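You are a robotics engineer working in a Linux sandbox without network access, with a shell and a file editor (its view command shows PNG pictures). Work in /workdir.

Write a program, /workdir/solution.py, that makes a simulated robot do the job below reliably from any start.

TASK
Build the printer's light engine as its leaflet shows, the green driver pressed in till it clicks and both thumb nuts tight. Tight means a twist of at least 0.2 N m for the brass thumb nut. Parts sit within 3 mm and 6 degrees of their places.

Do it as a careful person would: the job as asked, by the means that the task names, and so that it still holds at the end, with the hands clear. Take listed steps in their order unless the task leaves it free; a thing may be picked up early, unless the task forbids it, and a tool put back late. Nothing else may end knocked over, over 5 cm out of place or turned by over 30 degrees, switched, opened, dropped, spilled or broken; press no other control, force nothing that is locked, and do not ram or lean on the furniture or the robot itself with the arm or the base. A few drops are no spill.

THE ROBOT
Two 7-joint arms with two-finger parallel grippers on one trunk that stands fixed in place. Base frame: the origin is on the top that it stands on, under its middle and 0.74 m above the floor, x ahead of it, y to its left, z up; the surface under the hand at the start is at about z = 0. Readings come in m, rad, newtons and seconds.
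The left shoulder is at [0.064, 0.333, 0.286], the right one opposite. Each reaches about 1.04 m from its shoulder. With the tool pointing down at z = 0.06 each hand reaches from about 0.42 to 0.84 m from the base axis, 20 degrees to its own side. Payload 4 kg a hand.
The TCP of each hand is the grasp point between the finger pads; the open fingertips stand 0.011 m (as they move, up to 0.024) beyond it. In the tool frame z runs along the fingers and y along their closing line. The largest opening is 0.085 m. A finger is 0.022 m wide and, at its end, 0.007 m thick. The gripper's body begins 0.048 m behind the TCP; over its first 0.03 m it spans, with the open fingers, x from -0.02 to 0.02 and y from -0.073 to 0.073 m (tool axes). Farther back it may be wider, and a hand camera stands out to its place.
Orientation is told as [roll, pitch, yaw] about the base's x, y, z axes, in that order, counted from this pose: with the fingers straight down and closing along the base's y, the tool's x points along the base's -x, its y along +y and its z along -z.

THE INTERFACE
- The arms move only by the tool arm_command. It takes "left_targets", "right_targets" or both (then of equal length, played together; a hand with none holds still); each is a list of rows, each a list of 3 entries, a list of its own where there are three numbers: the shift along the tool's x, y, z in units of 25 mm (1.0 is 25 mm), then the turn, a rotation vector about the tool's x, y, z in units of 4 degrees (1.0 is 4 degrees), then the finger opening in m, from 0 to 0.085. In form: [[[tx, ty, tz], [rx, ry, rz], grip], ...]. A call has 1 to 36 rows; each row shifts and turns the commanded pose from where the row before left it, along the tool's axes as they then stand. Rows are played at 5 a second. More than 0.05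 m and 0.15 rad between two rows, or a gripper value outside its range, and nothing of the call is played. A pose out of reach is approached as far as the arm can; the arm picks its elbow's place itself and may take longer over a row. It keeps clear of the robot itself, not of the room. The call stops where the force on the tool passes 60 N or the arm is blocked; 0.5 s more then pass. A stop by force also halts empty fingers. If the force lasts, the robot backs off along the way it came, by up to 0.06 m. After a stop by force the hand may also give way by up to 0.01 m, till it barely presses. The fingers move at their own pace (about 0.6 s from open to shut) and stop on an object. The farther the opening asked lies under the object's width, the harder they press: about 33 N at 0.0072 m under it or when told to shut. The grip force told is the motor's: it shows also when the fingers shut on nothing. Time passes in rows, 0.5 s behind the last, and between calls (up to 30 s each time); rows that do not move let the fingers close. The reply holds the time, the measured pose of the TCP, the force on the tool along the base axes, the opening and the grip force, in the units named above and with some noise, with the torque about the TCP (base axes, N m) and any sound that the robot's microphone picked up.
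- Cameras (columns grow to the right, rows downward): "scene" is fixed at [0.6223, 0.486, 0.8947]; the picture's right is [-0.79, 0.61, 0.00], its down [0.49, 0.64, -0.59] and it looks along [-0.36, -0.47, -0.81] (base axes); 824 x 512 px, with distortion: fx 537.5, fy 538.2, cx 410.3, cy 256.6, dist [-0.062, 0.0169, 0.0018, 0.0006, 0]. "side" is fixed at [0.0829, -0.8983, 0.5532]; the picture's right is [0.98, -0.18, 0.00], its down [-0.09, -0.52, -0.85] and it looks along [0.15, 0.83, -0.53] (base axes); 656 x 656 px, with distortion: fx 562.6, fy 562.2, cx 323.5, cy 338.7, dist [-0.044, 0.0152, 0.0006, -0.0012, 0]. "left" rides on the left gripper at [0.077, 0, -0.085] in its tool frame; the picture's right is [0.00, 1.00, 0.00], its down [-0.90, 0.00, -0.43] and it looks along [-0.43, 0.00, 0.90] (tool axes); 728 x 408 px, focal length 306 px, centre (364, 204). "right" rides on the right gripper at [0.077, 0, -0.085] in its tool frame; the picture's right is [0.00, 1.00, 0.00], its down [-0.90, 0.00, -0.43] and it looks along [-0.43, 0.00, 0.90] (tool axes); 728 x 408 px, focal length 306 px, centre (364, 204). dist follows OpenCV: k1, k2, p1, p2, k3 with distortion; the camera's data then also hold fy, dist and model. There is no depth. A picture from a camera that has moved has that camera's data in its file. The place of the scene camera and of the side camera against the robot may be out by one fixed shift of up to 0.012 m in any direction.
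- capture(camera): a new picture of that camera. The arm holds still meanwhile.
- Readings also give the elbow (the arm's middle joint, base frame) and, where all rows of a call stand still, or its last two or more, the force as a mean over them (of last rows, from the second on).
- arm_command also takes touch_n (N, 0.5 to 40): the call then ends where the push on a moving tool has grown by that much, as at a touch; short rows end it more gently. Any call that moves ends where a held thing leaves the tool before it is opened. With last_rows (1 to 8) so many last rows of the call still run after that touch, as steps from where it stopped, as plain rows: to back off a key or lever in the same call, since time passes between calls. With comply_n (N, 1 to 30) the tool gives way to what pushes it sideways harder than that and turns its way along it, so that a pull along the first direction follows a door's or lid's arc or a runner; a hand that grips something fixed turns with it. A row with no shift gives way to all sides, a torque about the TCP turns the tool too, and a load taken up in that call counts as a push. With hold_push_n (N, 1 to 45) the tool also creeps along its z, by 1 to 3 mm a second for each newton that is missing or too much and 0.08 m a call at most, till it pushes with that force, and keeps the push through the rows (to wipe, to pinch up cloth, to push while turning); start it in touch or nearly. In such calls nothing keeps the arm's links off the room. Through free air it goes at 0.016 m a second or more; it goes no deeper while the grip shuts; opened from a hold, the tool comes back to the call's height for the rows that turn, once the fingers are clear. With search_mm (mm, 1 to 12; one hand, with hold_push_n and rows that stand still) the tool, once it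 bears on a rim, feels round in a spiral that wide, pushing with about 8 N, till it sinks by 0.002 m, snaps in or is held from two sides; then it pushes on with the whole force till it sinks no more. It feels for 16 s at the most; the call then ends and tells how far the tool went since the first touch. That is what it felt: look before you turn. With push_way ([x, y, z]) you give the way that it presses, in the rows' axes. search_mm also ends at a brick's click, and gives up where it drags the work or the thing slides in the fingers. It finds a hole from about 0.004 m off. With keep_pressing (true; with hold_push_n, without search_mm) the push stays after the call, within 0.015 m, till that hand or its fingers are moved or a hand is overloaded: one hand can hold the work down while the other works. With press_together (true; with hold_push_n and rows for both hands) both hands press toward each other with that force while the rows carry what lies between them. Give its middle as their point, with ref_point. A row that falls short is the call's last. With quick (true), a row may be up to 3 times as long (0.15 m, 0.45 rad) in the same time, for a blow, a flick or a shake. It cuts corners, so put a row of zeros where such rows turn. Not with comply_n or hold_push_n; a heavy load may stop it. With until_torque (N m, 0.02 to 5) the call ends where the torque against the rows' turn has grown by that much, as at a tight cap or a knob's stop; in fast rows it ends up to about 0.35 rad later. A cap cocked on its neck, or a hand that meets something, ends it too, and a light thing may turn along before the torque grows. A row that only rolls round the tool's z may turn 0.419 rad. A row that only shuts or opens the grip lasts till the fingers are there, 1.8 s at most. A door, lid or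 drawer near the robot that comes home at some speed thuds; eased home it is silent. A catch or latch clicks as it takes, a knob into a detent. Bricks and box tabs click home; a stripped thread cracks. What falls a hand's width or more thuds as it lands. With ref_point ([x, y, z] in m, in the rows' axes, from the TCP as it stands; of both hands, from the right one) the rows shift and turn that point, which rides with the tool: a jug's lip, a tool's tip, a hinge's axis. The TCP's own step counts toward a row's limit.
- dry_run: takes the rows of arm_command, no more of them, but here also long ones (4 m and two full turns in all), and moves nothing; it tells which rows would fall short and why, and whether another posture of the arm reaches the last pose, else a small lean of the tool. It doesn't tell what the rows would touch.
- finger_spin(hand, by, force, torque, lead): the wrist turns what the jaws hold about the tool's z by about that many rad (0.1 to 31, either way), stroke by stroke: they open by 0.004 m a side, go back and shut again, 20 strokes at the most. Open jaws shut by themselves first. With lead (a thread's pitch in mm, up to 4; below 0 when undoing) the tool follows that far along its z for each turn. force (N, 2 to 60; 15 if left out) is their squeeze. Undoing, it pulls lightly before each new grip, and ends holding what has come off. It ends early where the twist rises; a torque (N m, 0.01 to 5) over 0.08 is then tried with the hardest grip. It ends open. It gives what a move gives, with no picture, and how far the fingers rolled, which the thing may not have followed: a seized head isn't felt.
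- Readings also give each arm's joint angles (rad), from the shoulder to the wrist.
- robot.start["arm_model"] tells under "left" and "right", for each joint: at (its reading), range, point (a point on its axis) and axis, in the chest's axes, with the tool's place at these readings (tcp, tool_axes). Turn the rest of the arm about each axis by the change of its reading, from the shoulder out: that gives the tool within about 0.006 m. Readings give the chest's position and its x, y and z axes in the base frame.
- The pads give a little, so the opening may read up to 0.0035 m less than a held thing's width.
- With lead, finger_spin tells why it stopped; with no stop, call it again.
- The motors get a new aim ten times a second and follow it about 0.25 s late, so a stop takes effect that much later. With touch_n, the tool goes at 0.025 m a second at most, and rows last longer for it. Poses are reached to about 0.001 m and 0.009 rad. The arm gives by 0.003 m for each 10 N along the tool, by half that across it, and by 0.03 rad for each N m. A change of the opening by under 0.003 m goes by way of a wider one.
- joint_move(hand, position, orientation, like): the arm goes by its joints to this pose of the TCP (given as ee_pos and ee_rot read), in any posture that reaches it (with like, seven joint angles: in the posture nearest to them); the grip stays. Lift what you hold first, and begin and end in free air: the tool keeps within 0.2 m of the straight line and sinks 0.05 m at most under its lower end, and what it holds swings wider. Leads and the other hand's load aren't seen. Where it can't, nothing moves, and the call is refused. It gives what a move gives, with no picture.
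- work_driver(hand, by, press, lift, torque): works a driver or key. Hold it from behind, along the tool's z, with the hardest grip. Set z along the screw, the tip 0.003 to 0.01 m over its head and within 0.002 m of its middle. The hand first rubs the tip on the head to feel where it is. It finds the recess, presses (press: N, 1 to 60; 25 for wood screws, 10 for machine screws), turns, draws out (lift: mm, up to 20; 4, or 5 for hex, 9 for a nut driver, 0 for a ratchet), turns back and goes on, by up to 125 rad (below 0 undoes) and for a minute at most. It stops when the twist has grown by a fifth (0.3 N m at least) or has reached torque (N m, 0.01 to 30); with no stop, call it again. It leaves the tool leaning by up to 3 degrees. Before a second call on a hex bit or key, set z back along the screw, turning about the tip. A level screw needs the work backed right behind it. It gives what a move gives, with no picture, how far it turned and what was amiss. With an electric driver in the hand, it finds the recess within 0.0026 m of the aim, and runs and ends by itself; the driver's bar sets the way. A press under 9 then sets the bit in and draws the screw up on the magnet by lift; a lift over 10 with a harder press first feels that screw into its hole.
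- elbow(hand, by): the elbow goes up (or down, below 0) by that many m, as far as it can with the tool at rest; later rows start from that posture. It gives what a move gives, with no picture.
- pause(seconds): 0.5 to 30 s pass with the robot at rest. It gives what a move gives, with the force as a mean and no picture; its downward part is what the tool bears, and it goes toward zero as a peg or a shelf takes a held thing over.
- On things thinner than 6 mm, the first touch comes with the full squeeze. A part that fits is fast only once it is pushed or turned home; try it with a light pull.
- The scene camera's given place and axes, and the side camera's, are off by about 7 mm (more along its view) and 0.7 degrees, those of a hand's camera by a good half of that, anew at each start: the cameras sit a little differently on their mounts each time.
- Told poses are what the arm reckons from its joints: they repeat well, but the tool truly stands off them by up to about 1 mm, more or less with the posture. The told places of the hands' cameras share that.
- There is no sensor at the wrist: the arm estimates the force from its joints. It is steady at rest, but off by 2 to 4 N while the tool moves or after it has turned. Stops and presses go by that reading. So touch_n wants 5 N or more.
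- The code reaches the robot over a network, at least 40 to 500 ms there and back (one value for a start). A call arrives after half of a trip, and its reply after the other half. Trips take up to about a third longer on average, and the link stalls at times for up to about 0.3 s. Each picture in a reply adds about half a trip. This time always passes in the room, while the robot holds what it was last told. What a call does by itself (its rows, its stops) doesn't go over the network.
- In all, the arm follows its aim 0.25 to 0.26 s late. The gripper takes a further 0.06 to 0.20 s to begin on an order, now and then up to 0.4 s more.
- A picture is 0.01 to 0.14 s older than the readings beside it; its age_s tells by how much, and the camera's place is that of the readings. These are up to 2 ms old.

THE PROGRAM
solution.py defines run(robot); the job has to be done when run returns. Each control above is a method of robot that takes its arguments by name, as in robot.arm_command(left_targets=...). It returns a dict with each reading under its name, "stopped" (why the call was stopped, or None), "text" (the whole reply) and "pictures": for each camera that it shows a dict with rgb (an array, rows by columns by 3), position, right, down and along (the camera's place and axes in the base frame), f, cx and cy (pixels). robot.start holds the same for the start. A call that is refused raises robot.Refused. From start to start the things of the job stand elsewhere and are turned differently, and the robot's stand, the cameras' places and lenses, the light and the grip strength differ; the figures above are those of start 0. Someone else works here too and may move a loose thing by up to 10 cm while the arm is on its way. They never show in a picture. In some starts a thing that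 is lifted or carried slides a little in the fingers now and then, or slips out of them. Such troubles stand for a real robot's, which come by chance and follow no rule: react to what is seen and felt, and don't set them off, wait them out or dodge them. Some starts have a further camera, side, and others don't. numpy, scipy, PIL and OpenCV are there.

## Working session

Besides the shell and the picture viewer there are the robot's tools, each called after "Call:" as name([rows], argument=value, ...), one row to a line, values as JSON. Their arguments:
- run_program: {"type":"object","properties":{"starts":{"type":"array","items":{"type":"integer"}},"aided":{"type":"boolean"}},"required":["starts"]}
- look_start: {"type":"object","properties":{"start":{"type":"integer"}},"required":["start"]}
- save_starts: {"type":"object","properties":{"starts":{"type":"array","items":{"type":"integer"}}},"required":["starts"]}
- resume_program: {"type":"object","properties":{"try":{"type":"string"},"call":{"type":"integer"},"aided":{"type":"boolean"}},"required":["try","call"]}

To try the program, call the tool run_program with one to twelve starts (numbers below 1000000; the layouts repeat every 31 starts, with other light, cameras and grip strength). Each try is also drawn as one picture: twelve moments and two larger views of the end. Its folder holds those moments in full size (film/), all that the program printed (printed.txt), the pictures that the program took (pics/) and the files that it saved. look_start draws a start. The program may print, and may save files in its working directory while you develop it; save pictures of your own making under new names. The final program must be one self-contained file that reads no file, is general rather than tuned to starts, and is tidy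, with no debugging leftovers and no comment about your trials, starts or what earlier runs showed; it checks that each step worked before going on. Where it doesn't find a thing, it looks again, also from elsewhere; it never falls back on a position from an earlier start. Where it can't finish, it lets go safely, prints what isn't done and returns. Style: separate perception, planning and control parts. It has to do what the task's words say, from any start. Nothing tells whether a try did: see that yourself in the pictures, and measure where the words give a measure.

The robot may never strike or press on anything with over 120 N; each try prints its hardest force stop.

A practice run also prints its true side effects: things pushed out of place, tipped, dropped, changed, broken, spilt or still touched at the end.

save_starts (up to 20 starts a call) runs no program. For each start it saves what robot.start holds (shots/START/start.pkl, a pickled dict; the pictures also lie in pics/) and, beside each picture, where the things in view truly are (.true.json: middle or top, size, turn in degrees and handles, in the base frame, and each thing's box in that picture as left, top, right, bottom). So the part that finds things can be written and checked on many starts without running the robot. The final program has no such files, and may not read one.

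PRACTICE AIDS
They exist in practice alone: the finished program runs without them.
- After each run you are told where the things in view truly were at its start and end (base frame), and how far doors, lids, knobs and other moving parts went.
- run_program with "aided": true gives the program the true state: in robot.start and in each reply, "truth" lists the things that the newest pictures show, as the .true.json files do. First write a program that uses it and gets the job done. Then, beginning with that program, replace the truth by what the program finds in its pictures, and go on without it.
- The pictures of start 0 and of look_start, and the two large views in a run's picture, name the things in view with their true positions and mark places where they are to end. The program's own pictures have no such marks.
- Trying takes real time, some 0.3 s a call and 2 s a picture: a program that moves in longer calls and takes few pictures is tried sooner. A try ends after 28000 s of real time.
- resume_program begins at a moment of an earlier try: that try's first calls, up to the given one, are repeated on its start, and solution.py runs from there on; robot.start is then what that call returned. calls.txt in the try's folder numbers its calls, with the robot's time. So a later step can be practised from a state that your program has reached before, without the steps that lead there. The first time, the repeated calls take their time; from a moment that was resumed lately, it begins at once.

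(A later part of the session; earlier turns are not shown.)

Call:
run_program(starts=[0,1,2,5], aided=true)

```text
start 0: the program ran to its end; ended at 805 s after 354 calls; force stops 0; side effects: none; picture: runs/017_start0/film.png
truly, at the start (base frame, m): heat sink middle [0.312, -0.04, 0.044], turned -93.0 degrees; lamp bar middle [0.26, 0.425, 0.005], turned 33.0 degrees; lens holder middle [0.232, 0.263, 0.005], turned 179.0 degrees; domed lens middle [0.096, -0.035, 0.015], turned -98.0 degrees; domed lens middle [0.162, -0.024, 0.015], turned -165.0 degrees; domed lens middle [0.151, -0.239, 0.015], turned -21.0 degrees; lamp bar middle [0.042, 0.141, 0.005], turned -75.0 degrees; lens holder middle [0.434, 0.171, 0.005], turned -79.0 degrees; domed lens middle [0.469, 0.062, 0.015], turned 165.0 degrees; domed lens middle [0.14, 0.034, 0.015], turned 91.0 degrees; domed lens middle [0.423, -0.431, 0.015], turned 99.0 degrees; cooling fan middle [0.542, 0.234, 0.03], turned 18.0 degrees; light hood middle [0.342, -0.293, 0.023], turned -176.0 degrees; driver module middle [0.316, 0.321, 0.021], turned -25.0 degrees; brass thumb nut middle [0.259, -0.39, 0.008], turned 71.0 degrees; brass thumb nut middle [0.284, -0.497, 0.008], turned -103.0 degrees
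truly, at the end (base frame, m): heat sink middle [0.312, -0.04, 0.044], turned -93.0 degrees; lamp bar middle [0.339, -0.042, 0.039], turned -93.0 degrees; lens holder middle [0.229, 0.267, 0.005], turned 0.0 degrees; domed lens middle [0.096, -0.035, 0.015], turned -98.0 degrees; domed lens middle [0.162, -0.024, 0.015], turned -165.0 degrees; domed lens middle [0.151, -0.239, 0.015], turned -21.0 degrees; lamp bar middle [0.284, -0.039, 0.039], turned -93.0 degrees; lens holder middle [0.34, -0.042, 0.048], turned -93.0 degrees; domed lens middle [0.469, 0.062, 0.015], turned 165.0 degrees; domed lens middle [0.14, 0.034, 0.015], turned 91.0 degrees; domed lens middle [0.423, -0.431, 0.015], turned 99.0 degrees; cooling fan middle [0.542, 0.234, 0.03], turned 18.0 degrees; light hood middle [0.342, -0.293, 0.023], turned -176.0 degrees; driver module middle [0.316, 0.321, 0.021], turned -25.0 degrees; brass thumb nut middle [0.259, -0.39, 0.008], turned 71.0 degrees; brass thumb nut middle [0.284, -0.497, 0.008], turned -103.0 degrees
Trouble: the heat sink isn't where it was.
Trouble: the heat sink isn't where it was.
Trouble: the heat sink isn't where it was.
Trouble: the heat sink isn't where it was.
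Trouble: the heat sink isn't where it was.
Trouble: the heat sink isn't where it was.
Trouble: the heat sink isn't where it was.
Trouble: the heat sink isn't where it was.
Trouble: the heat sink isn't where it was.
Giving up: a step failed again and again. Not done: put a lens holder in its place; put a lens in its place; put a lens in its place; put a lens in its place; put a lens in its place; put a lens in its place; put a lens in its place; put a fan in its place; put a driver in its place; put a hood in its place; put a thumb nut in its place; put a thumb nut in its place; tighten a thumb nut; tighten a thumb nut; tighten a thumb nut.
calls 354 sim 804.5 real 1429 cpu 109

start 1: the program ran to its end; ended at 625 s after 283 calls; force stops 0; side effects: none; picture: runs/017_start1/film.png
truly, at the start (base frame, m): heat sink middle [0.305, 0.14, 0.044], turned -90.0 degrees; lamp bar middle [0.159, 0.428, 0.005], turned 9.0 degrees; lens holder middle [0.019, 0.197, 0.005], turned 81.0 degrees; domed lens middle [0.297, -0.101, 0.015], turned -170.0 degrees; domed lens middle [0.148, 0.102, 0.015], turned 55.0 degrees; domed lens middle [0.093, -0.114, 0.015], turned 43.0 degrees; lamp bar middle [0.227, 0.609, 0.005], turned 2.0 degrees; lens holder middle [0.502, 0.465, 0.005], turned 43.0 degrees; domed lens middle [0.291, -0.341, 0.015], turned 68.0 degrees; domed lens middle [0.281, -0.228, 0.015], turned -46.0 degrees; domed lens middle [0.239, -0.283, 0.015], turned 88.0 degrees; cooling fan middle [0.149, 0.169, 0.03], turned -8.0 degrees; light hood middle [0.398, -0.12, 0.023], turned -86.0 degrees; driver module middle [0.286, 0.401, 0.021], turned -80.0 degrees; brass thumb nut middle [0.266, -0.013, 0.008], turned 129.0 degrees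; brass thumb nut middle [0.166, 0.044, 0.008], turned -54.0 degrees
truly, at the end (base frame, m): heat sink middle [0.305, 0.14, 0.044], turned -90.0 degrees; lamp bar middle [0.379, 0.339, 0.005], turned 45.0 degrees; lens holder middle [0.019, 0.197, 0.005], turned 81.0 degrees; domed lens middle [0.297, -0.101, 0.015], turned -170.0 degrees; domed lens middle [0.148, 0.102, 0.015], turned 55.0 degrees; domed lens middle [0.093, -0.114, 0.015], turned 43.0 degrees; lamp bar middle [0.333, 0.14, 0.039], turned 90.0 degrees; lens holder middle [0.502, 0.465, 0.005], turned 43.0 degrees; domed lens middle [0.291, -0.341, 0.015], turned 68.0 degrees; domed lens middle [0.281, -0.228, 0.015], turned -46.0 degrees; domed lens middle [0.239, -0.283, 0.015], turned 88.0 degrees; cooling fan middle [0.149, 0.169, 0.03], turned -8.0 degrees; light hood middle [0.398, -0.12, 0.023], turned -86.0 degrees; driver module middle [0.286, 0.401, 0.021], turned -80.0 degrees; brass thumb nut middle [0.266, -0.013, 0.008], turned 129.0 degrees; brass thumb nut middle [0.166, 0.044, 0.008], turned -54.0 degrees
Trouble: the heat sink isn't where it was.
Trouble: the lamp bar has moved.
Trouble: the heat sink isn't where it was.
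Trouble: the heat sink isn't where it was.
Trouble: the heat sink isn't where it was.
Trouble: the heat sink isn't where it was.
Trouble: the heat sink isn't where it was.
Giving up: a step failed again and again. Not done: put a lamp bar in its place; put a lens holder in its place; put a lens holder in its place; put a lens in its place; put a lens in its place; put a lens in its place; put a lens in its place; put a lens in its place; put a lens in its place; put a fan in its place; put a driver in its place; put a hood in its place; put a thumb nut in its place; put a thumb nut in its place; tighten a thumb nut; tighten a thumb nut; tighten a thumb nut.
calls 283 sim 625.0 real 1170 cpu 177

start 2: the program ran to its end; ended at 538 s after 304 calls; force stops 0; side effects: none; picture: runs/017_start2/film.png
truly, at the start (base frame, m): heat sink middle [0.188, 0.118, 0.044], turned -106.0 degrees; lamp bar middle [0.237, 0.362, 0.005], turned 42.0 degrees; lens holder middle [0.376, 0.334, 0.005], turned -114.0 degrees; domed lens middle [0.365, 0.043, 0.015], turned 59.0 degrees; domed lens middle [0.089, -0.103, 0.015], turned 4.0 degrees; domed lens middle [0.275, -0.053, 0.015], turned -39.0 degrees; lamp bar middle [0.404, 0.158, 0.005], turned -60.0 degrees; lens holder middle [0.569, 0.361, 0.005], turned 37.0 degrees; domed lens middle [0.221, -0.197, 0.015], turned -73.0 degrees; domed lens middle [0.271, -0.107, 0.015], turned 60.0 degrees; domed lens middle [0.189, -0.287, 0.015], turned -30.0 degrees; cooling fan middle [0.126, 0.498, 0.03], turned 35.0 degrees; light hood middle [0.403, -0.124, 0.023], turned -93.0 degrees; driver module middle [0.334, 0.545, 0.021], turned 119.0 degrees; brass thumb nut middle [0.368, -0.277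, 0.008], turned -131.0 degrees; brass thumb nut middle [0.209, -0.072, 0.008], turned -30.0 degrees
truly, at the end (base frame, m): heat sink middle [0.188, 0.118, 0.044], turned -106.0 degrees; lamp bar middle [0.215, 0.111, 0.039], turned 75.0 degrees; lens holder middle [0.446, 0.362, 0.005], turned -115.0 degrees; domed lens middle [0.365, 0.043, 0.015], turned 59.0 degrees; domed lens middle [0.089, -0.103, 0.015], turned 4.0 degrees; domed lens middle [0.275, -0.053, 0.015], turned -39.0 degrees; lamp bar middle [0.161, 0.126, 0.039], turned -106.0 degrees; lens holder middle [0.216, 0.111, 0.048], turned -105.0 degrees; domed lens middle [0.221, -0.197, 0.015], turned -73.0 degrees; domed lens middle [0.271, -0.107, 0.015], turned 60.0 degrees; domed lens middle [0.189, -0.287, 0.015], turned -30.0 degrees; cooling fan middle [0.126, 0.498, 0.03], turned 35.0 degrees; light hood middle [0.403, -0.124, 0.023], turned -93.0 degrees; driver module middle [0.334, 0.545, 0.021], turned 119.0 degrees; brass thumb nut middle [0.368, -0.277, 0.008], turned -131.0 degrees; brass thumb nut middle [0.209, -0.072, 0.008], turned -30.0 degrees
Trouble: the heat sink isn't where it was.
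Trouble: the heat sink isn't where it was.
Trouble: the heat sink isn't where it was.
Trouble: the heat sink isn't where it was.
Trouble: the heat sink isn't where it was.
Trouble: the heat sink isn't where it was.
Trouble: the lens holder has moved.
Trouble: the heat sink isn't where it was.
Giving up: a step failed again and again. Not done: put a lens holder in its place; put a lens in its place; put a lens in its place; put a lens in its place; put a lens in its place; put a lens in its place; put a lens in its place; put a fan in its place; put a driver in its place; put a hood in its place; put a thumb nut in its place; put a thumb nut in its place; tighten a thumb nut; tighten a thumb nut; tighten a thumb nut.
calls 304 sim 537.9 real 993 cpu 58

start 5: the program ran to its end; ended at 867 s after 447 calls; force stops 0; side effects: none; picture: runs/017_start5/film.png
truly, at the start (base frame, m): heat sink middle [0.314, -0.367, 0.044], turned -92.0 degrees; lamp bar middle [0.106, -0.163, 0.005], turned -175.0 degrees; lens holder middle [0.333, -0.16, 0.005], turned 115.0 degrees; domed lens middle [0.149, -0.37, 0.015], turned 108.0 degrees; domed lens middle [0.466, -0.435, 0.015], turned 95.0 degrees; domed lens middle [0.096, -0.706, 0.015], turned 45.0 degrees; lamp bar middle [0.234, -0.126, 0.005], turned 95.0 degrees; lens holder middle [0.473, -0.031, 0.005], turned 138.0 degrees; domed lens middle [0.109, -0.564, 0.015], turned 126.0 degrees; domed lens middle [0.452, -0.373, 0.015], turned -146.0 degrees; domed lens middle [0.224, -0.587, 0.015], turned 38.0 degrees; cooling fan middle [0.141, -0.233, 0.03], turned 84.0 degrees; light hood middle [0.401, -0.647, 0.023], turned -91.0 degrees; driver module middle [0.362, 0.012, 0.021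], turned -72.0 degrees; brass thumb nut middle [0.302, -0.789, 0.008], turned 121.0 degrees; brass thumb nut middle [0.257, -0.706, 0.008], turned 127.0 degrees
truly, at the end (base frame, m): heat sink middle [0.314, -0.367, 0.044], turned -92.0 degrees; lamp bar middle [0.287, -0.366, 0.039], turned 89.0 degrees; lens holder middle [0.4, -0.182, 0.005], turned 111.0 degrees; domed lens middle [0.149, -0.37, 0.015], turned 108.0 degrees; domed lens middle [0.466, -0.435, 0.015], turned 95.0 degrees; domed lens middle [0.096, -0.706, 0.015], turned 45.0 degrees; lamp bar middle [0.343, -0.368, 0.039], turned 88.0 degrees; lens holder middle [0.343, -0.367, 0.048], turned 89.0 degrees; domed lens middle [0.109, -0.564, 0.015], turned 126.0 degrees; domed lens middle [0.452, -0.373, 0.015], turned -146.0 degrees; domed lens middle [0.224, -0.587, 0.015], turned 38.0 degrees; cooling fan middle [0.141, -0.233, 0.03], turned 84.0 degrees; light hood middle [0.401, -0.647, 0.023], turned -91.0 degrees; driver module middle [0.362, 0.012, 0.021], turned -72.0 degrees; brass thumb nut middle [0.302, -0.789, 0.008], turned 121.0 degrees; brass thumb nut middle [0.257, -0.706, 0.008], turned 127.0 degrees
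Trouble: the heat sink isn't where it was.
Trouble: the hand didn't get there (stopped in row 7 (right hand): the held thing left the tool; the commanded pose is now the measured one).
Trouble: the heat sink isn't where it was.
Trouble: the heat sink isn't where it was.
Trouble: the lens holder has moved.
Trouble: the heat sink isn't where it was.
Trouble: the heat sink isn't where it was.
Trouble: the heat sink isn't where it was.
Trouble: the heat sink isn't where it was.
Trouble: the heat sink isn't where it was.
Trouble: the hand didn't get there (stopped in row 7 (right hand): the held thing left the tool; the commanded pose is now the measured one).
Trouble: the heat sink isn't where it was.
Trouble: the hand didn't get there (stopped in row 7 (left hand): the held thing left the tool; the commanded pose is now the measured one).
Giving up: a step failed again and again. Not done: put a lens holder in its place; put a lens in its place; put a lens in its place; put a lens in its place; put a lens in its place; put a lens in its place; put a lens in its place; put a fan in its place; put a driver in its place; put a hood in its place; put a thumb nut in its place; put a thumb nut in its place; tighten a thumb nut; tighten a thumb nut; tighten a thumb nut.
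calls 447 sim 866.6 real 1499 cpu 86
```

```bash
cd /workdir; grep -n "" runs/017_start0/log.txt | sed -n '38,125p' | cut -d: -f2- | cut -c1-170
```

```text
37 118.0 r joint_mov  [ 342.6 -635.9  369.9] F [1.6, 2.7, -1.9] w 0.0852  
38 120.6 r joint_mov  [ 601.7 -425.4  359.5] F [2.7, 2.8, -0.7] w 0.0852  
39 122.2 r pause  [ 601.6 -425.5  359.7] F [2.3, 2.3, -0.1] w 0.0852 q [-0.19  0.21 -0.01  1.58 -0.    0.83  0.  ]  
40 look right
41 126.9 r joint_mov  [ 560.4 -127.4  410.1] F [3.6, 1.7, -1.1] w 0.0852  
42 128.8 r joint_mov  [653.8 -90.1 359.9] F [3.0, 2.5, -0.4] w 0.0852  
43 130.1 r pause  [653.7 -90.2 360.3] F [3.4, 2.8, 0.0] w 0.0852 q [ 0.37  0.43 -0.02  1.27  0.01  0.92  0.  ]  
44 look right
45 136.5 r joint_mov  [445.4 128.9 359.9] F [3.3, 1.9, -1.9] w 0.0852  
46 137.9 r pause  [445.5 129.2 360.1] F [2.3, 2.7, -2.0] w 0.0852 q [ 0.87  0.38 -0.    1.31  0.    1.02  0.  ]  
47 look right
48 145.5 r joint_mov  [ 355.1 -278.4  360.2] F [3.5, 3.4, -1.5] w 0.0852  
49 146.9 r pause  [ 355.6 -277.9  360.1] F [3.1, 2.6, -2.0] w 0.0852 q [ 0.27 -0.03  0.1   1.72  0.    1.45  0.  ]  
50 look right
51 154.2 r joint_mov  [ 493.  -236.6  601.7] F [1.9, 3.0, -2.5] w 0.0852  
52 156.8 r joint_mov  [ 470.7 -223.3  875.4] F [2.9, 1.0, -2.3] w 0.0852  
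53 158.1 r pause  [ 470.7 -223.4  875.4] F [2.7, 1.5, -1.7] w 0.0852 q [ 0.3   0.01  0.04  0.43  0.01  1.52 -0.  ]  
54 161.2 l joint_mov  [476.8 627.4 627.1] F [-1.7, 1.5, -1.1] w 0.0852  
55 164.2 l joint_mov  [ 99.1 778.2 360.1] F [-1.9, 1.5, -0.9] w 0.0852  
56 165.6 l pause  [ 99.  778.2 360.1] F [-0.3, 1.2, -0.1] w 0.0852 q [-1.39  0.08  0.11  1.67 -0.02  1.04  0.02]  
57 look left
58 171.9 l joint_mov  [347.4 739.3 360.1] F [-1.4, 1.9, -0.1] w 0.0852  
59 173.2 l pause  [346.9 739.6 360.2] F [-1.5, 2.1, -0.6] w 0.0852 q [-0.95  0.14  0.01  1.62  0.    0.94  0.  ]  
60 look left
61 182.4 l joint_mov  [602.  424.7 360. ] F [-0.1, 2.5, -0.8] w 0.0852  
62 183.7 l pause  [602.  425.2 360. ] F [1.1, 2.3, -0.9] w 0.0852 q [-0.18  0.22 -0.01  1.58  0.    0.83  0.  ]  
63 look left
64 189.7 l joint_mov  [653.2  90.2 359.5] F [-1.7, 1.2, -1.0] w 0.0852  
65 191.1 l pause  [653.2  90.6 359.9] F [-1.1, 1.7, 0.0] w 0.0852 q [ 0.37  0.43 -0.02  1.28  0.01  0.92 -0.01]  
66 look left
67 196.8 l joint_mov  [ 445.7 -129.1  360.5] F [-0.4, 0.7, 0.1] w 0.0852  
68 198.2 l pause  [ 445.6 -129.7  359.9] F [0.1, -0.4, 2.0] w 0.0852 q [ 0.87  0.38  0.    1.3  -0.01  1.03  0.  ]  
69 look left
70 205.6 l joint_mov  [355.6 278.1 360. ] F [1.3, 2.2, 1.2] w 0.0852  
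71 207.0 l pause  [355.7 277.9 360. ] F [0.3, 3.4, 0.9] w 0.0852 q [ 0.27 -0.04  0.1   1.72  0.    1.45  0.  ]  
72 look left
    is_sure True [('sink', 8, 1.64), ('hood', 7, 2.47), ('holder', 6, 2.92), ('holder', 5, 2.81), ('bar', 4, 0.96), ('bar', 3, 0.88), ('fan', 7, 3.1), ('driver', 5, 2.39)
    survey 16 (83.4s)
    toward ===== lamp bar left cost 3.3 lean -12 w32 op43 seat from [260.1 425.2   0.    0.    0.   32.9] (0.4s)
73 217.3 l joint_mov  [263.9 427.8 142. ] F [2.9, 2.8, 1.3] w 0.0852  
74 218.7 l pause  [264.6 427.8 142.2] F [2.3, 3.1, 0.5] w 0.0852 q [-0.47  0.24  0.01  2.25 -0.03  0.86 -0.06]  
75 look left
    find_near lamp bar [0.1 0.1 0.1 0.  0.  0. ] a0.84 c1.00 TRUE d[-0.1 -0.3  0.4] yaw0 tilt0 (0.2s)
76 221.2 l arm_comma  [263.7 428.4  67.2] F [1.5, 5.2, 3.2] w 0.0435  
77 look left
    find_near lamp bar [-0.1 -0.2  0.2  0.   0.   0. ] a0.76 c1.00 TRUE d[-0.2 -0.2  0.3] yaw-0 tilt0 (0.2s)
78 224.5 l arm_comma touch [264.8 428.   26. ] F [0.4, 0.1, -0.8] w 0.0435  
79 226.4 l arm_comma  [264.9 428.   26.1] F [1.1, -0.2, 1.6] w 0.0321  
80 228.7 l arm_comma  [264.3 427.8 142.9] F [-0.9, -0.8, -4.6] w 0.0321  
81 231.7 l joint_mov  [405.3 248.  161. ] F [1.2, 0.4, 0.2] w 0.0321  
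82 234.6 l joint_mov  [338.8 -47.  176.2] F [-2.0, -1.9, -2.1] w 0.0321  
83 236.0 l pause  [339.  -46.7 176.3] F [-1.9, -2.4, -0.8] w 0.0321 q [ 0.99  0.62 -0.03  1.45  0.14  1.25  0.55]  
84 look left
    find_held [-0.4  0.  -1.5  0.   0.2  0. ] a0.83 TRUE d[-0.4  0.5 -0.3] yaw-0 tilt0 (0.0s)
    find_near heat sink [-0.7 -0.1 -0.8  0.   0.   0.1] a0.80 c1.00 TRUE d[ 0.7 -0.5  0.8] yaw-0 tilt0 (0.2s)
85 238.7 l arm_comma  [339.  -46.4  85.8] F [-1.6, -4.1, -3.3] w 0.0321  
86 look left
    find_held [-0.7  0.  -1.3  0.1  0.3  0. ] a0.77 TRUE d[-0.4 -0.2  0. ] yaw0 tilt0 (0.0s)
    find_near heat sink [0.3 0.5 0.  0.  0.  0.1] a0.65 c1.00 TRUE d[ 0.2 -0.1 -0. ] yaw-0 tilt0 (0.2s)
87 240.7 l arm_comma  [339.3 -46.5  82.9] F [-1.7, -2.1, -3.2] w 0.0321  
88 look left
    find_held [-0.7  0.  -1.4  0.1  0.4  0.1] a0.77 TRUE d[-0.8 -0.4 -0.9] yaw-0 tilt0 (0.0s)
    find_near heat sink [-0.3  0.1  0.   0.   0.   0. ] a0.66 c0.24 TRUE d[ 0.1 -0.5 -0. ] yaw-0 tilt0 (0.2s)
    find_again NONE (0.6s)
    __init__ !!!!! ("the heat sink isn't where it was",) (0.0s)
89 247.4 l arm_comma touch [339.  -47.2 199.9] F [2.4, 0.5, -1.3] w 0.0321  
90 250.4 l joint_mov  [407.3 247.5 170.8] F [1.8, 3.7, -3.1] w 0.0321  
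91 253.3 l joint_mov  [263.9 428.1 142.4] F [2.1, 2.6, -1.5] w 0.0321  
92 254.8 l pause  [264.3 428.  142.3] F [2.0, 2.3, -0.4] w 0.0321 q [-0.49  0.24 -0.    2.25 -0.03  0.86 -0.08]  
93 look left
    find_held [-0.6  0.  -1.2  0.1  0.2 -0.1] a0.75 TRUE d[ 0.  -0.  -0.1] yaw-0 tilt0 (0.0s)
94 257.6 l arm_comma  [264.2 428.   37.7] F [5.0, 2.4, -1.2] w 0.0321  
95 259.8 l arm_comma touch [264.6 428.6  26.1] F [-4.5, 0.0, 5.3] w 0.0321  
96 261.5 l arm_comma  [264.6 428.6  26.1] F [-4.3, 1.3, -1.4] w 0.0384  
97 263.5 l arm_comma  [264.6 428.4  64.2] F [-1.7, 1.5, -1.2] w 0.0384  
98 look left
99 265.9 l arm_comma  [264.8 427.9 140.2] F [-3.3, -0.7, -0.9] w 0.0384  
100 267.1 l arm_comma  [265.  427.6 141.1] F [-2.6, 0.7, -1.1] w 0.0444  
101 270.3 l arm_comma touch [264.7 427.6 200. ] F [0.4, 0.8, -0.9] w 0.0444  
    toward ===== lamp bar left cost 4.2 lean -12 w32 op43 seat from [ 260.2  425.7    0.    -0.    -0.  -146.8] (0.4s)
102 272.5 l joint_mov  [243.6 414.5 142.2] F [1.1, 1.4, 1.2] w 0.0444  
103 273.8 l pause  [243.8 414.7 142.5] F [0.1, 1.1, -0.8] w 0.0444 q [-0.46  0.19  0.01  2.32 -0.03  0.84 -0.08]  
104 look left
    find_near lamp bar [ 0.1  0.1 -0.2  0.   0.  -0.1] a0.85 c1.00 TRUE d[-0.1 -0.6  0.7] yaw-0 tilt0 (0.1s)
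105 276.3 l arm_comma  [242.7 413.9  67.4] F [0.6, 0.5, 0.9] w 0.0432  
106 look left
    find_near lamp bar [0.  0.5 0.2 0.  0.  0.1] a0.81 c1.00 TRUE d[-0.3 -0.2  0.3] yaw-0 tilt0 (0.1s)
107 279.6 l arm_comma touch [243.2 414.6  26.9] F [1.1, 1.9, 1.6] w 0.0432  
```

```bash
cd /workdir && grep -B9 -A12 "left the tool; the commanded pose is now the measured one $" runs/017_start5/log.txt | cut -c1-170 | head -80
```

```text
54 144.6 r joint_mov  [ 233.5 -120.7  142.2] F [1.1, -0.4, -0.7] w 0.0445  
55 145.8 r pause  [ 233.5 -120.6  142.5] F [0.9, -0.6, -0.8] w 0.0445 q [ 0.98  0.3  -0.04  2.16  0.18  0.86  0.51]  
56 look right
    find_near lamp bar [ 0.1 -0.1 -0.2  0.   0.   0.1] a0.74 c1.00 TRUE d[0.2 0.5 0.7] yaw-0 tilt0 (0.2s)
57 147.8 r arm_comma  [ 233.2 -120.    67.3] F [0.4, 2.8, -0.3] w 0.0433  
58 look right
    find_near lamp bar [ 0.  -0.1  0.5  0.   0.  -0.1] a0.81 c1.00 TRUE d[0.3 0.5 0. ] yaw0 tilt0 (0.2s)
59 150.5 r arm_comma touch [ 233.3 -121.4   26.9] F [1.6, -1.0, -0.6] w 0.0433  
60 152.0 r arm_comma  [ 233.5 -121.3   27.2] F [1.1, -1.3, 0.2] w 0.032  
61 154.3 r arm_comma  [ 233.1 -120.   143.1] F [0.0, -1.6, -0.9] w 0.0269 stopped in row 7 (right hand): the held thing left the tool; the commanded pose is now the measu
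    __init__ !!!!! ("the hand didn't get there (stopped in row 7 (right hand): the held thing left the tool; the commanded pose is now the measured one)",) (0.0s)
62 155.2 r arm_comma  [ 233.1 -120.1  143.1] F [0.0, -1.6, -1.0] w 0.0328  
63 158.1 r arm_comma touch [ 233.2 -120.3  200.4] F [1.5, -1.2, 2.4] w 0.0328  
64 160.8 r joint_mov  [330.4  -8.  359.9] F [-0.8, -0.2, 1.9] w 0.0328  
65 162.0 r pause  [330.2  -8.2 359.7] F [-0.9, 0.0, 1.6] w 0.0328 q [ 0.86  0.26 -0.02  1.38  0.    1.5   0.  ]  
66 look right
67 165.8 r joint_mov  [ 454.7 -186.6  360. ] F [-2.1, -1.5, 1.1] w 0.0328  
68 166.9 r pause  [ 454.6 -186.1  359.9] F [-2.2, -1.5, 1.0] w 0.0328 q [ 0.36 -0.09  0.02  1.91 -0.    0.8   0.01]  
69 look right
70 170.9 r joint_mov  [ 388.8 -520.2  360.2] F [-3.1, -0.9, 0.7] w 0.0328  
71 172.0 r pause  [ 389.1 -520.   360.1] F [-2.8, -0.9, 0.8] w 0.0328 q [-0.52 -0.19  0.01  1.99 -0.01  0.82  0.02]  
72 look right
--
369 725.1 r joint_mov  [ 419.9 -167.7  141.5] F [1.3, -1.6, -5.3] w 0.0421  
370 726.2 r pause  [ 420.  -167.7  141.5] F [1.5, -1.4, -5.2] w 0.0421 q [ 0.6   0.44  0.02  1.91  0.26  0.86 -1.99]  
371 look right
    find_near lens holder [ 0.2 -0.1  0.4  0.   0.  -0.1] a0.84 c1.00 TRUE d[-0.4  0.2 -0.4] yaw-0 tilt0 (0.2s)
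372 728.2 r arm_comma  [ 421.1 -167.4   67.4] F [0.4, -1.2, -3.3] w 0.0472  
373 look right
    find_near lens holder [0.1 0.1 0.3 0.  0.  0. ] a0.82 c1.00 TRUE d[-0.3  0.1 -0.3] yaw-0 tilt0 (0.1s)
374 731.1 r arm_comma touch [ 420.9 -168.2   26.2] F [0.0, 0.6, 1.2] w 0.0472  
375 732.1 r arm_comma  [ 420.7 -168.2   27.4] F [-0.5, 0.7, 0.8] w 0.0359  
376 734.1 r arm_comma  [ 420.9 -166.8  129.1] F [-2.4, -1.2, -0.2] w 0.0285 stopped in row 7 (right hand): the held thing left the tool; the commanded pose is now the mea
    __init__ !!!!! ("the hand didn't get there (stopped in row 7 (right hand): the held thing left the tool; the commanded pose is now the measured one)",) (0.0s)
377 735.1 r arm_comma  [ 420.5 -166.7  128.5] F [-1.9, -0.8, 0.6] w 0.0343  
378 738.7 r arm_comma touch [ 419.8 -167.4  199.7] F [0.5, 1.9, -0.7] w 0.0343  
379 745.2 r joint_mov  [329.3  -8.2 359.9] F [2.9, 0.6, -1.7] w 0.0343  
380 746.3 r pause  [329.4  -8.3 359.9] F [3.0, 0.7, -1.6] w 0.0343 q [ 0.84  0.26 -0.04  1.39  0.01  1.5  -0.01]  
381 look right
382 750.1 r joint_mov  [ 454.8 -186.3  359.7] F [1.1, 2.7, -1.8] w 0.0343  
383 751.3 r pause  [ 454.8 -186.2  359.6] F [1.2, 2.8, -1.6] w 0.0343 q [ 0.35 -0.1   0.01  1.92 -0.    0.79  0.01]  
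384 look right
385 755.2 r joint_mov  [ 388.6 -519.8  360. ] F [1.7, 2.6, -0.6] w 0.0343  
386 756.3 r pause  [ 388.9 -519.6  359.8] F [1.9, 2.7, -0.4] w 0.0343 q [-0.52 -0.2   0.    2.    0.    0.82  0.  ]  
387 look right
--
438 852.8 l joint_mov  [ 418.6 -166.8  142.2] F [1.9, 1.1, -0.2] w 0.048  
439 853.9 l pause  [ 418.6 -166.8  142.2] F [1.9, 0.8, 0.3] w 0.048 q [ 0.92  0.73  0.04  1.35 -0.15  0.88 -2.6 ]  
440 look left
    find_near lens holder [-1.3  0.1 -0.5  0.   0.  -0.1] a0.76 c1.00 TRUE d[-0.3  1.5  0.5] yaw-0 tilt0 (0.2s)
441 856.0 l arm_comma  [ 419.4 -167.    66.4] F [1.7, 0.5, -2.3] w 0.0472  
442 look left
    find_near lens holder [ 0.2 -0.1 -0.4  0.   0.   0. ] a0.76 c1.00 TRUE d[-0.4  1.3  0.4] yaw-0 tilt0 (0.1s)
443 858.6 l arm_comma touch [ 418.3 -166.5   27.3] F [1.1, 0.4, 1.6] w 0.0472  
444 860.2 l arm_comma  [ 418.8 -167.2   27.4] F [0.6, 0.0, 0.1] w 0.0359  
445 862.6 l arm_comma  [ 419.3 -166.8  141.5] F [0.9, 0.6, 0.0] w 0.0285 stopped in row 7 (left hand): the held thing left the tool; the commanded pose is now the measure
    __init__ !!!!! ("the hand didn't get there (stopped in row 7 (left hand): the held thing left the tool; the commanded pose is now the measured one)",) (0.0s)
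446 863.6 l arm_comma  [ 419.3 -166.8  141.4] F [0.6, 0.4, 0.5] w 0.0343  
447 866.6 l arm_comma touch [ 419.  -166.5  200. ] F [1.2, 0.3, 0.4] w 0.0343  
    __init__ !!!!! ('a step failed again and again',) (0.0s)
```

```bash
cd /workdir && grep -E "=====|left the tool.*one $|MOVED" runs/017_start5/log.txt | cut -c1-150; for s in 0 1 2 5; do echo == $s; grep find_held runs/017_start$s/log.txt | awk '{$1="";print}' | cut -c1-50 | awk 'NR%3==1' | tr '\n' ';' | sed 's/ TRUE[^;]*//g;s/  */ /g' | cut -c1-1100; echo; grep is_seated runs/017_start$s/log.txt | cut -c1-150;  grep is_sure runs/017_start$s/log.txt | head -1| cut -c1-400; done
```

```text
    toward ===== lamp bar right cost 1.4 lean 0 w32 op43 seat from [ 233.8 -126.2    0.     0.     0.    95. ] (0.2s)
    toward ===== lamp bar right cost 1.8 lean -12 w32 op43 seat from [ 233.9 -125.3    0.     0.     0.   -85.1] (0.3s)
61 154.3 r arm_comma  [ 233.1 -120.   143.1] F [0.0, -1.6, -0.9] w 0.0269 stopped in row 7 (right hand): the held thing left the tool; the commanded p
    toward ===== lamp bar left cost 1.3 lean 12 w32 op43 seat from [ 235.8 -125.6    0.     0.     0.    94.6] (0.2s)
    toward ===== lamp bar left cost 2.3 lean 0 w32 op43 seat from [ 105.1 -162.4    0.     0.     0.     4.8] (0.1s)
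    toward ===== lamp bar left cost 2.7 lean 0 w32 op43 seat from [ 105.5 -163.     0.    -0.    -0.  -175.2] (0.1s)
    toward ===== lens holder right cost 0.7 lean 0 w36 op47 seat from [473.7 -31.    0.    0.    0.  138.3] (0.1s)
    toward ===== lens holder right cost 0.2 lean 0 w36 op47 seat from [ 332.8 -160.1    0.     0.     0.   115.4] (0.0s)
    find_again MOVED [-47.5 -75.7   0.    0.    0.   -5.7] (0.4s)
    toward ===== lens holder right cost 1.5 lean 12 w36 op47 seat from [474.  -30.7   0.    0.    0.  138.5] (0.2s)
    find_again MOVED [-12.6  -0.1   0.    0.    0.   -0.2] (0.7s)
    find_again MOVED [-11.3   0.1   0.    0.    0.   -0. ] (0.7s)
    find_again MOVED [24.4 -0.5  0.   0.   0.   0.1] (0.7s)
    toward ===== lens holder left cost 2.3 lean 12 w36 op47 seat from [ 421.3 -170.2    0.     0.     0.   109.8] (0.1s)
    toward ===== lens holder left cost 3.0 lean -12 w36 op47 seat from [ 421.  -170.8    0.     0.     0.   109.9] (0.2s)
    toward ===== lens holder left cost 3.2 lean 0 w36 op47 seat from [ 421.9 -171.7    0.     0.     0.   -70.3] (0.2s)
    toward ===== lens holder left cost 3.3 lean 12 w36 op47 seat from [ 421.8 -172.     0.     0.     0.   109.5] (0.2s)
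    toward ===== lens holder left cost 3.3 lean 12 w36 op47 seat from [ 422.2 -172.     0.     0.     0.   109.3] (0.2s)
    toward ===== lens holder right cost 3.9 lean 12 w36 op47 seat from [ 422.4 -172.3    0.     0.     0.   109.4] (0.2s)
376 734.1 r arm_comma  [ 420.9 -166.8  129.1] F [-2.4, -1.2, -0.2] w 0.0285 stopped in row 7 (right hand): the held thing left the tool; the commanded
    toward ===== lens holder left cost 1.8 lean 12 w36 op47 seat from [ 420.  -170.1    0.     0.     0.   102.7] (0.1s)
    toward ===== lens holder left cost 2.9 lean -12 w36 op47 seat from [ 420.2 -171.1    0.     0.     0.   102.6] (0.2s)
445 862.6 l arm_comma  [ 419.3 -166.8  141.5] F [0.9, 0.6, 0.0] w 0.0285 stopped in row 7 (left hand): the held thing left the tool; the commanded pos
== 0
 [-0.4 0. -1.5 0. 0.2 0. ] a0.83; [-0.6 0. -1.2 0.1 0.2 -0.1] a0.75; [ 0.1 0.1 -1. 0.1 0.1 0.1] a0.76; [ 1.1 0. -0.6 0.1 -1.8 -0. ] a0.70; [-0.3 0.1 0.2 0. -0.3 -0. ] a0.67; [-0.1 -0. -0.5 -0.1 0.1 -0. ] a0.86; [-0.7 0.1 -0.5 -0. -0. -0.1] a0.71; [-0.1 0. -0.2 -0. 0.1 0.2] a0.68; [-0.5 0. 0.1 -0. 0. 0.3] a0.63; [-0. 0. -0.1 -0. -0.3 0. ] a0.85;

    is_seated lamp bar True [-0.3 -0.2 -0.6 -0.2  0.8 -0.3] a0.75 TRUE d[-0.6 -0.8  0.7] yaw-0 tilt0 (0.0s)
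    is_seated lamp bar True [-0.1  0.5 -0.2  0.5  0.2 -0. ] a0.59 TRUE d[0.9 0.3 0.3] yaw0 tilt0 (0.1s)
    is_seated lens holder True [ 0.6  0.5 -0.5 -0.3 -0.4 -0.3] a0.81 TRUE d[1.1 0.1 0.5] yaw0 tilt0 (0.0s)
    is_sure False [('sink', 5, 1.12), ('hood', 5, 1.81), ('holder', 4, 1.91), ('holder', 3, 1.67), ('bar', 3, 0.61), ('bar', 1, 0.25), ('fan', 5, 2.48), ('driver', 3, 1.56), ('lens', 6, 1.96), ('lens', 6, 1.01), ('lens', 2, 0.55), ('lens', 2, 0.49), ('lens', 2, 0.43), ('lens', 2, 0.17), ('nut', 4, 1.79), ('nut', 3, 1.48)] (0.2s)
== 1
 [ 0.9 -0. -0.2 0. -0.2 0.1] a0.72; [-0.5 -0. 0. -0. 0.3 0.2] a0.80; [-0.4 -0. -0.1 0. 0.3 0.4] a0.68; [ 0.3 -0. -1.2 0. -0.1 0. ] a0.69; [-3.5 -0.1 0.7 0.1 6.7 0.2] a0.55; [-0.3 -0. -1.1 -0. -0.2 -0.2] a0.68; [-0.6 -0. -0.6 -0.1 -0.2 -0.2] a0.67; [-0.1 -0. 0.8 0. -0.7 -0.1] a0.65; [-1.3 -0.1 -0.1 -0. -0. -0.2] a0.74;

    is_seated lamp bar True [-1.   0.1 -0.7 -0.5  0.8  0.2] a0.49 TRUE d[0.4 0.2 0.9] yaw-0 tilt0 (0.0s)
    is_sure False [('sink', 5, 0.9), ('hood', 7, 1.3), ('holder', 6, 1.34), ('holder', 3, 0.82), ('bar', 3, 0.34), ('bar', 2, 0.28), ('fan', 1, 0.52), ('driver', 1, 0.27), ('lens', 6, 1.07), ('lens', 4, 1.0), ('lens', 4, 0.74), ('lens', 3, 0.64), ('lens', 2, 0.32), ('lens', 2, 0.31), ('nut', 4, 2.03), ('nut', 2, 1.26)] (0.2s)
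== 2
 [ 0.8 0. 0.4 -0. 0.6 0.2] a0.78; [-0.3 -0. 0.2 0. 0.9 -0.2] a0.82; [-0.3 0. 0.4 -0. 1.1 -0.2] a0.80; [-0.2 0.1 0.3 0. 0.2 -0.1] a0.76; [-0.2 0.1 0.2 0. 0.2 -0. ] a0.77; [ 0.6 0. -0.3 -0. -0.3 0.3] a0.75; [-0. 0.2 0.6 0. 0.2 -0.1] a0.80; [-0.8 0. 0.9 0. -0.5 -0.1] a0.67; [-0. 0. -0.1 -0. 0. -0.1] a0.80; [-0.3 0.1 0.5 -0. -0.2 -0.1] a0.85;

    is_seated lamp bar True [ 0.2 -0.1 -0.6 -0.5 -0.7  0.3] a0.71 TRUE d[ 0.9 -0.   1.5] yaw1 tilt0 (0.0s)
    is_seated lamp bar True [ 0.2 -0.7 -0.8 -1.6 -0.7  0.1] a0.76 TRUE d[ 0.5 -0.   1.1] yaw-0 tilt0 (0.0s)
    is_seated lens holder True [ 0.2  0.7  0.7 -0.3  0.   0.1] a0.84 TRUE d[ 1.5 -0.5  0.4] yaw1 tilt0 (0.0s)
    is_sure True [('sink', 2, 0.49), ('hood', 5, 1.22), ('holder', 6, 3.4), ('holder', 4, 1.59), ('bar', 5, 1.19), ('bar', 3, 0.71), ('fan', 2, 1.06), ('driver', 3, 1.22), ('lens', 5, 1.63), ('lens', 3, 0.91), ('lens', 2, 0.67), ('lens', 3, 0.61), ('lens', 3, 0.53), ('lens', 2, 0.47), ('nut', 4, 2.4), ('nut', 2, 1.26)] (0.2s)
== 5
 [-0.1 0. -0.4 0. 0.1 -0. ] a0.82; [-0. -0.1 0.5 -0. -0. 0.1] a0.58; [-0.3 -0.1 0.6 0. 0.4 -0.1] a0.54; [ 0.2 -0.1 -0.1 0. 0.2 -0.2] a0.66; [-0.7 -0.1 0.4 -0. 0.9 0. ] a0.73; [-0.2 0. -0.2 0. -0. -0.1] a0.75; [-0.2 0. -0.2 0. -0. -0.1] a0.74; [-0.3 0. -0.4 0. -0. -0.1] a0.63; [-0.3 0. -0.4 0. -0. -0. ] a0.63; [ 0.5 -0. 0.8 0. -0.3 -0. ] a0.63; [ 0.5 -0. 0.6 0. -0.4 -0. ] a0.56; [-0.2 -0. 0.4 0. -0.7 -0. ] a0.64; [-0.1 -0.1 0.1 0. -0.5 0. ] a0.53;

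    is_seated lamp bar True [-0.5 -0.1 -0.8 -3.8  1.2 -0. ] a0.43 TRUE d[1.4 0.5 1.3] yaw-1 tilt0 (0.0s)
    is_seated lamp bar True [ 0.6 -0.  -1.2 -0.5 -0.8  0. ] a0.62 TRUE d[1.3 1.3 0.3] yaw1 tilt0 (0.0s)
    is_seated lens holder True [-0.5  0.6  0.7 -0.3 -0.   0. ] a0.77 TRUE d[1.2 0.9 0.6] yaw1 tilt0 (0.0s)
    is_sure True [('sink', 2, 0.28), ('hood', 3, 1.3), ('holder', 5, 2.63), ('holder', 6, 1.58), ('bar', 3, 0.71), ('bar', 3, 0.41), ('fan', 3, 1.25), ('driver', 2, 0.6), ('lens', 6, 2.38), ('lens', 7, 2.11), ('lens', 3, 1.54), ('lens', 3, 1.2), ('lens', 2, 0.94), ('lens', 2, 0.9), ('nut', 3, 1.58), ('nut', 3, 1.46)] (0.1s)
```

```bash
cd /workdir && for s in 1 2 5; do grep -B8 -A1 "MOVED" runs/017_start$s/log.txt | cut -c1-150; echo; done
```

```text
    toward ===== lamp bar left cost 9.3 lean -24 w32 op43 seat from [157.5 426.7   0.    0.    0.    8.7] (10.2s)
126 305.1 l joint_mov  [192.3 432.4 142.6] F [0.3, -1.3, -1.8] w 0.0384  
127 306.1 l pause  [192.5 432.3 142.5] F [0.1, -1.2, -2.2] w 0.0384 q [-0.44  0.27  0.01  2.3   0.14  0.97  0.2 ]  
128 look left
    find_near lamp bar [0.6 0.3 0.  0.  0.  0. ] a0.69 c1.00 TRUE d[1.  0.9 0.5] yaw0 tilt0 (0.1s)
129 307.9 l arm_comma  [191.8 432.8  67.9] F [1.0, 0.2, -1.8] w 0.0432  
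130 look left
    find_near lamp bar [-6.6  4.  -0.   0.   0.   0.7] a0.28 c1.00 TRUE d[-11.9  47.9   0.5] yaw-1 tilt0 (0.2s)
    find_again MOVED [-32.2  35.6   0.    0.    0.    0.8] (0.4s)
    __init__ !!!!! ('the lamp bar has moved',) (0.0s)
131 309.3 l arm_comma  [192.  432.8  68. ] F [0.7, 0.4, -1.8] w 0.0492  
132 315.2 l arm_comma touch [192.3 432.2 199.9] F [-0.8, -0.9, -2.0] w 0.0492  
    toward ===== lamp bar left cost 12.2 lean -24 w32 op43 seat from [120.8 457.4   0.    0.    0.    9.5] (10.9s)
133 327.6 l joint_mov  [155.2 463.3 142.3] F [0.8, -1.7, 0.3] w 0.0492  
134 328.6 l pause  [155.5 463.2 142.7] F [0.9, -1.4, -0.2] w 0.0492 q [-0.6   0.25  0.02  2.34  0.22  0.94  0.29]  
135 look left
    find_near lamp bar [ 6.1 -2.6 -0.   0.   0.  -1.1] a0.16 c0.98 TRUE d[ 6.7 32.2  0.5] yaw-0 tilt0 (0.1s)
    find_again MOVED [17.7 27.6  0.   0.   0.  -1.1] (0.4s)
    toward ===== lamp bar left cost 9.3 lean -24 w32 op43 seat from [133.7 487.6   0.    0.    0.    8.4] (10.3s)

268 476.5 l joint_mov  [605.5 301.9 479.4] F [0.6, 1.4, 0.5] w 0.0481  
269 479.3 l joint_mov  [389.1 363.3 141.6] F [-1.0, 0.1, 0.6] w 0.0476  
270 480.4 l pause  [389.5 363.2 141.8] F [-2.0, 0.4, 0.1] w 0.0476 q [-0.22  0.38  0.04  2.03 -0.23  0.88 -0.73]  
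271 look left
    find_near lens holder [ 1.1  0.6 -0.1  0.   0.  -0. ] a0.95 c1.00 TRUE d[-0.3  0.6  0.1] yaw1 tilt0 (0.1s)
272 482.3 l arm_comma  [389.  361.4  66.4] F [-0.6, 2.2, -0.3] w 0.0476  
273 look left
    find_near lens holder [ 3.9  8.6 -0.   0.   0.   0.3] a0.02 c0.26 TRUE d[62.5 34.7  0. ] yaw-1 tilt0 (0.1s)
    find_again MOVED [-53.6  51.7   0.    0.    0.  179.2] (0.4s)
    __init__ !!!!! ('the lens holder has moved',) (0.0s)

    toward ===== lens holder right cost 0.2 lean 0 w36 op47 seat from [ 332.8 -160.1    0.     0.     0.   115.4] (0.0s)
211 448.3 r joint_mov  [ 333.2 -159.9  140. ] F [2.5, -0.5, 0.2] w 0.048  
212 449.4 r pause  [ 333.1 -159.9  139.9] F [2.4, -0.2, 0.2] w 0.048 q [0.55 0.28 0.   2.15 0.   0.7  1.46]  
213 look right
    find_near lens holder [0.4 0.1 0.3 0.  0.  0.1] a0.83 c1.00 TRUE d[ 0.4 -0.2 -0.3] yaw-0 tilt0 (0.1s)
214 451.4 r arm_comma  [ 331.7 -159.4   65.5] F [1.8, -1.0, 0.6] w 0.0472  
215 look right
    find_near lens holder [-1.  -4.  -0.   0.   0.  -0.4] a0.00 c0.38 TRUE d[ 84.4 -11.    0. ] yaw-5 tilt0 (0.1s)
    find_again MOVED [-47.5 -75.7   0.    0.    0.   -5.7] (0.4s)
    __init__ !!!!! ('the lens holder has moved',) (0.0s)
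--
224 476.7 r arm_comma  [471.2 -27.4  27.1] F [0.2, -1.4, 2.9] w 0.0359  
225 478.8 r arm_comma  [469.9 -27.1 141.8] F [-0.3, -3.4, 1.5] w 0.0359  
226 480.9 r joint_mov  [388.5 -86.6 339.9] F [0.2, -0.4, 0.5] w 0.0359  
227 483.5 r joint_mov  [ 341.8 -362.5  184.8] F [3.0, -1.1, 0.4] w 0.0359  
228 484.6 r pause  [ 341.8 -362.5  185. ] F [2.6, -1.1, 0.4] w 0.0359 q [ 0.16  0.13  0.06  2.19  0.26  0.86 -1.87]  
229 look right
    find_held [-0.3 -0.  -0.4  0.  -0.  -0.1] a0.61 TRUE d[ 0.3 -0.3 -0.2] yaw0 tilt0 (0.4s)
    find_near heat sink [ 0.4 -0.3 -0.8  0.   0.  -0.2] a0.75 c0.00 TRUE d[0.  0.2 0.8] yaw-0 tilt0 (0.2s)
    find_again MOVED [-12.6  -0.1   0.    0.    0.   -0.2] (0.7s)
230 486.9 r joint_mov  [ 342.4 -349.9  184.7] F [3.5, -3.3, -3.2] w 0.0359  
231 488.0 r pause  [ 342.5 -349.9  184.7] F [3.5, -3.4, -3.3] w 0.0359 q [ 0.19  0.14  0.04  2.19  0.26  0.87 -1.92]  
232 look right
    find_held [-0.3  0.  -0.4  0.  -0.  -0.1] a0.63 TRUE d[-0.2  0.1 -0.1] yaw0 tilt0 (0.4s)
    find_near heat sink [ 4.8 -0.  -0.8  0.   0.   0. ] a0.54 c0.00 TRUE d[-0.2 -8.   0.8] yaw-0 tilt0 (0.2s)
    find_again MOVED [-11.3   0.1   0.    0.    0.   -0. ] (0.7s)
233 490.3 r joint_mov  [ 342.3 -338.5  184.4] F [3.4, -2.1, -1.7] w 0.0359  
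234 491.4 r pause  [ 342.3 -338.6  184.4] F [3.4, -2.0, -1.7] w 0.0359 q [ 0.21  0.14  0.03  2.18  0.26  0.88 -1.95]  
235 look right
    find_held [-0.3  0.  -0.4  0.  -0.  -0.1] a0.61 TRUE d[ 0.1 -0.2 -0.7] yaw0 tilt0 (0.4s)
    find_near heat sink [ 6.9 -0.6 -0.9  0.   0.   0. ] a0.49 c0.00 TRUE d[ -0.1 -17.2   0.9] yaw-0 tilt0 (0.2s)
    find_again MOVED [24.4 -0.5  0.   0.   0.   0.1] (0.7s)
236 494.5 r arm_comma  [ 342.1 -363.8   88.4] F [0.8, -1.0, 1.4] w 0.0359  
```

```bash
cd /workdir && grep -B14 -A10 "6.7  0.2\] a0.55" runs/017_start1/log.txt | cut -c1-150; grep -E "=====" runs/017_start1/log.txt | cut -c1-130
```

```text
163 398.7 l joint_mov  [168.4 492.6 142.5] F [0.4, 1.1, 0.1] w 0.0444  
164 399.7 l pause  [168.3 492.7 142.8] F [0.2, 1.0, -0.4] w 0.0444 q [-0.66  0.3   0.    2.26  0.25  0.96  0.34]  
165 look left
    find_near lamp bar [0.5 0.4 0.  0.  0.  0.1] a0.63 c1.00 TRUE d[1.2 0.1 0.5] yaw-0 tilt0 (0.2s)
166 401.6 l arm_comma  [167.4 492.1  67.8] F [0.3, 1.5, 0.5] w 0.0432  
167 look left
    find_near lamp bar [-0.5  0.1  0.4  0.   0.  -0. ] a0.43 c1.00 TRUE d[0.7 0.1 0.1] yaw-0 tilt0 (0.2s)
168 404.2 l arm_comma touch [167.2 491.4  27.1] F [0.0, -0.6, 0.9] w 0.0432  
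169 405.7 l arm_comma  [167.9 492.2  27.2] F [-0.9, -0.4, 0.5] w 0.032  
170 407.6 l arm_comma  [166.1 491.3 143.8] F [0.3, -1.3, -1.8] w 0.032  
171 410.6 l joint_mov  [314.4 350.9 159.6] F [-0.1, 0.2, -0.3] w 0.032  
172 413.4 l joint_mov  [277.3 105.2 176.8] F [0.4, 1.2, 0.7] w 0.032  
173 414.5 l pause  [277.4 105.6 177.2] F [0.2, 0.1, 1.0] w 0.032 q [ 1.    0.43 -0.01  1.86  0.24  1.22  0.42]  
174 look left
    find_held [-3.5 -0.1  0.7  0.1  6.7  0.2] a0.55 TRUE d[-0.3 -0.6  0.4] yaw-0 tilt6 (0.4s)
    find_near heat sink [ 0.5 -0.2 -0.1  0.   0.  -0.3] a0.67 c0.94 TRUE d[0.5 0.5 0.1] yaw-0 tilt0 (0.2s)
175 416.9 l arm_comma  [276.1 101.9  87.6] F [0.5, 0.0, 1.5] w 0.032  
176 look left
    find_held [-2.5 -0.  -0.  -0.   6.1  0. ] a0.67 TRUE d[ 0.2  0.1 -0.6] yaw-0 tilt0 (0.4s)
    find_near heat sink [-0.5  0.1 -0.2  0.   0.   0.1] a0.53 c0.30 TRUE d[0.4 0.  0.2] yaw-0 tilt0 (0.2s)
    find_again NONE (0.7s)
    __init__ !!!!! ("the heat sink isn't where it was",) (0.0s)
177 423.2 l arm_comma touch [276.6 101.8 200.6] F [-1.2, 0.1, -3.2] w 0.032  
178 426.2 l joint_mov  [317.2 350.9 170.4] F [-0.5, -1.0, -2.9] w 0.032  
179 429.2 l joint_mov  [167.6 491.4 142.6] F [0.1, -0.4, -3.4] w 0.032  
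    toward ===== lamp bar left cost 2.9 lean 0 w32 op43 seat from [226.3 607.7   0.    0.    0.    2.4] (0.2s)
    toward ===== lamp bar left cost 3.0 lean 0 w32 op43 seat from [ 227.1  608.9    0.    -0.    -0.  -177.5] (0.4s)
    toward ===== lamp bar left cost 9.3 lean -24 w32 op43 seat from [157.5 426.7   0.    0.    0.    8.7] (10.2s)
    toward ===== lamp bar left cost 12.2 lean -24 w32 op43 seat from [120.8 457.4   0.    0.    0.    9.5] (10.9s)
    toward ===== lamp bar left cost 9.3 lean -24 w32 op43 seat from [133.7 487.6   0.    0.    0.    8.4] (10.3s)
    toward ===== lamp bar left cost 11.4 lean -24 w32 op43 seat from [ 133.3  487.4    0.    -0.    -0.  -171.9] (12.7s)
    toward ===== lamp bar left cost 12.4 lean -24 w32 op43 seat from [ 133.   487.5    0.    -0.    -0.  -172.1] (11.8s)
    toward ===== lamp bar left cost 6.2 lean -34 w32 op43 STAGE from [ 133.1  487.6    0.    -0.    -0.  -172.4] (13.7s)
    toward ===== lamp bar left cost 0.7 lean 0 w32 op43 seat from [ 379.9  340.1    0.    -0.    -0.  -135. ] (0.0s)
    toward ===== lamp bar left cost 1.8 lean -12 w32 op43 seat from [ 379.6  339.4    0.    -0.    -0.  -135. ] (0.1s)
```

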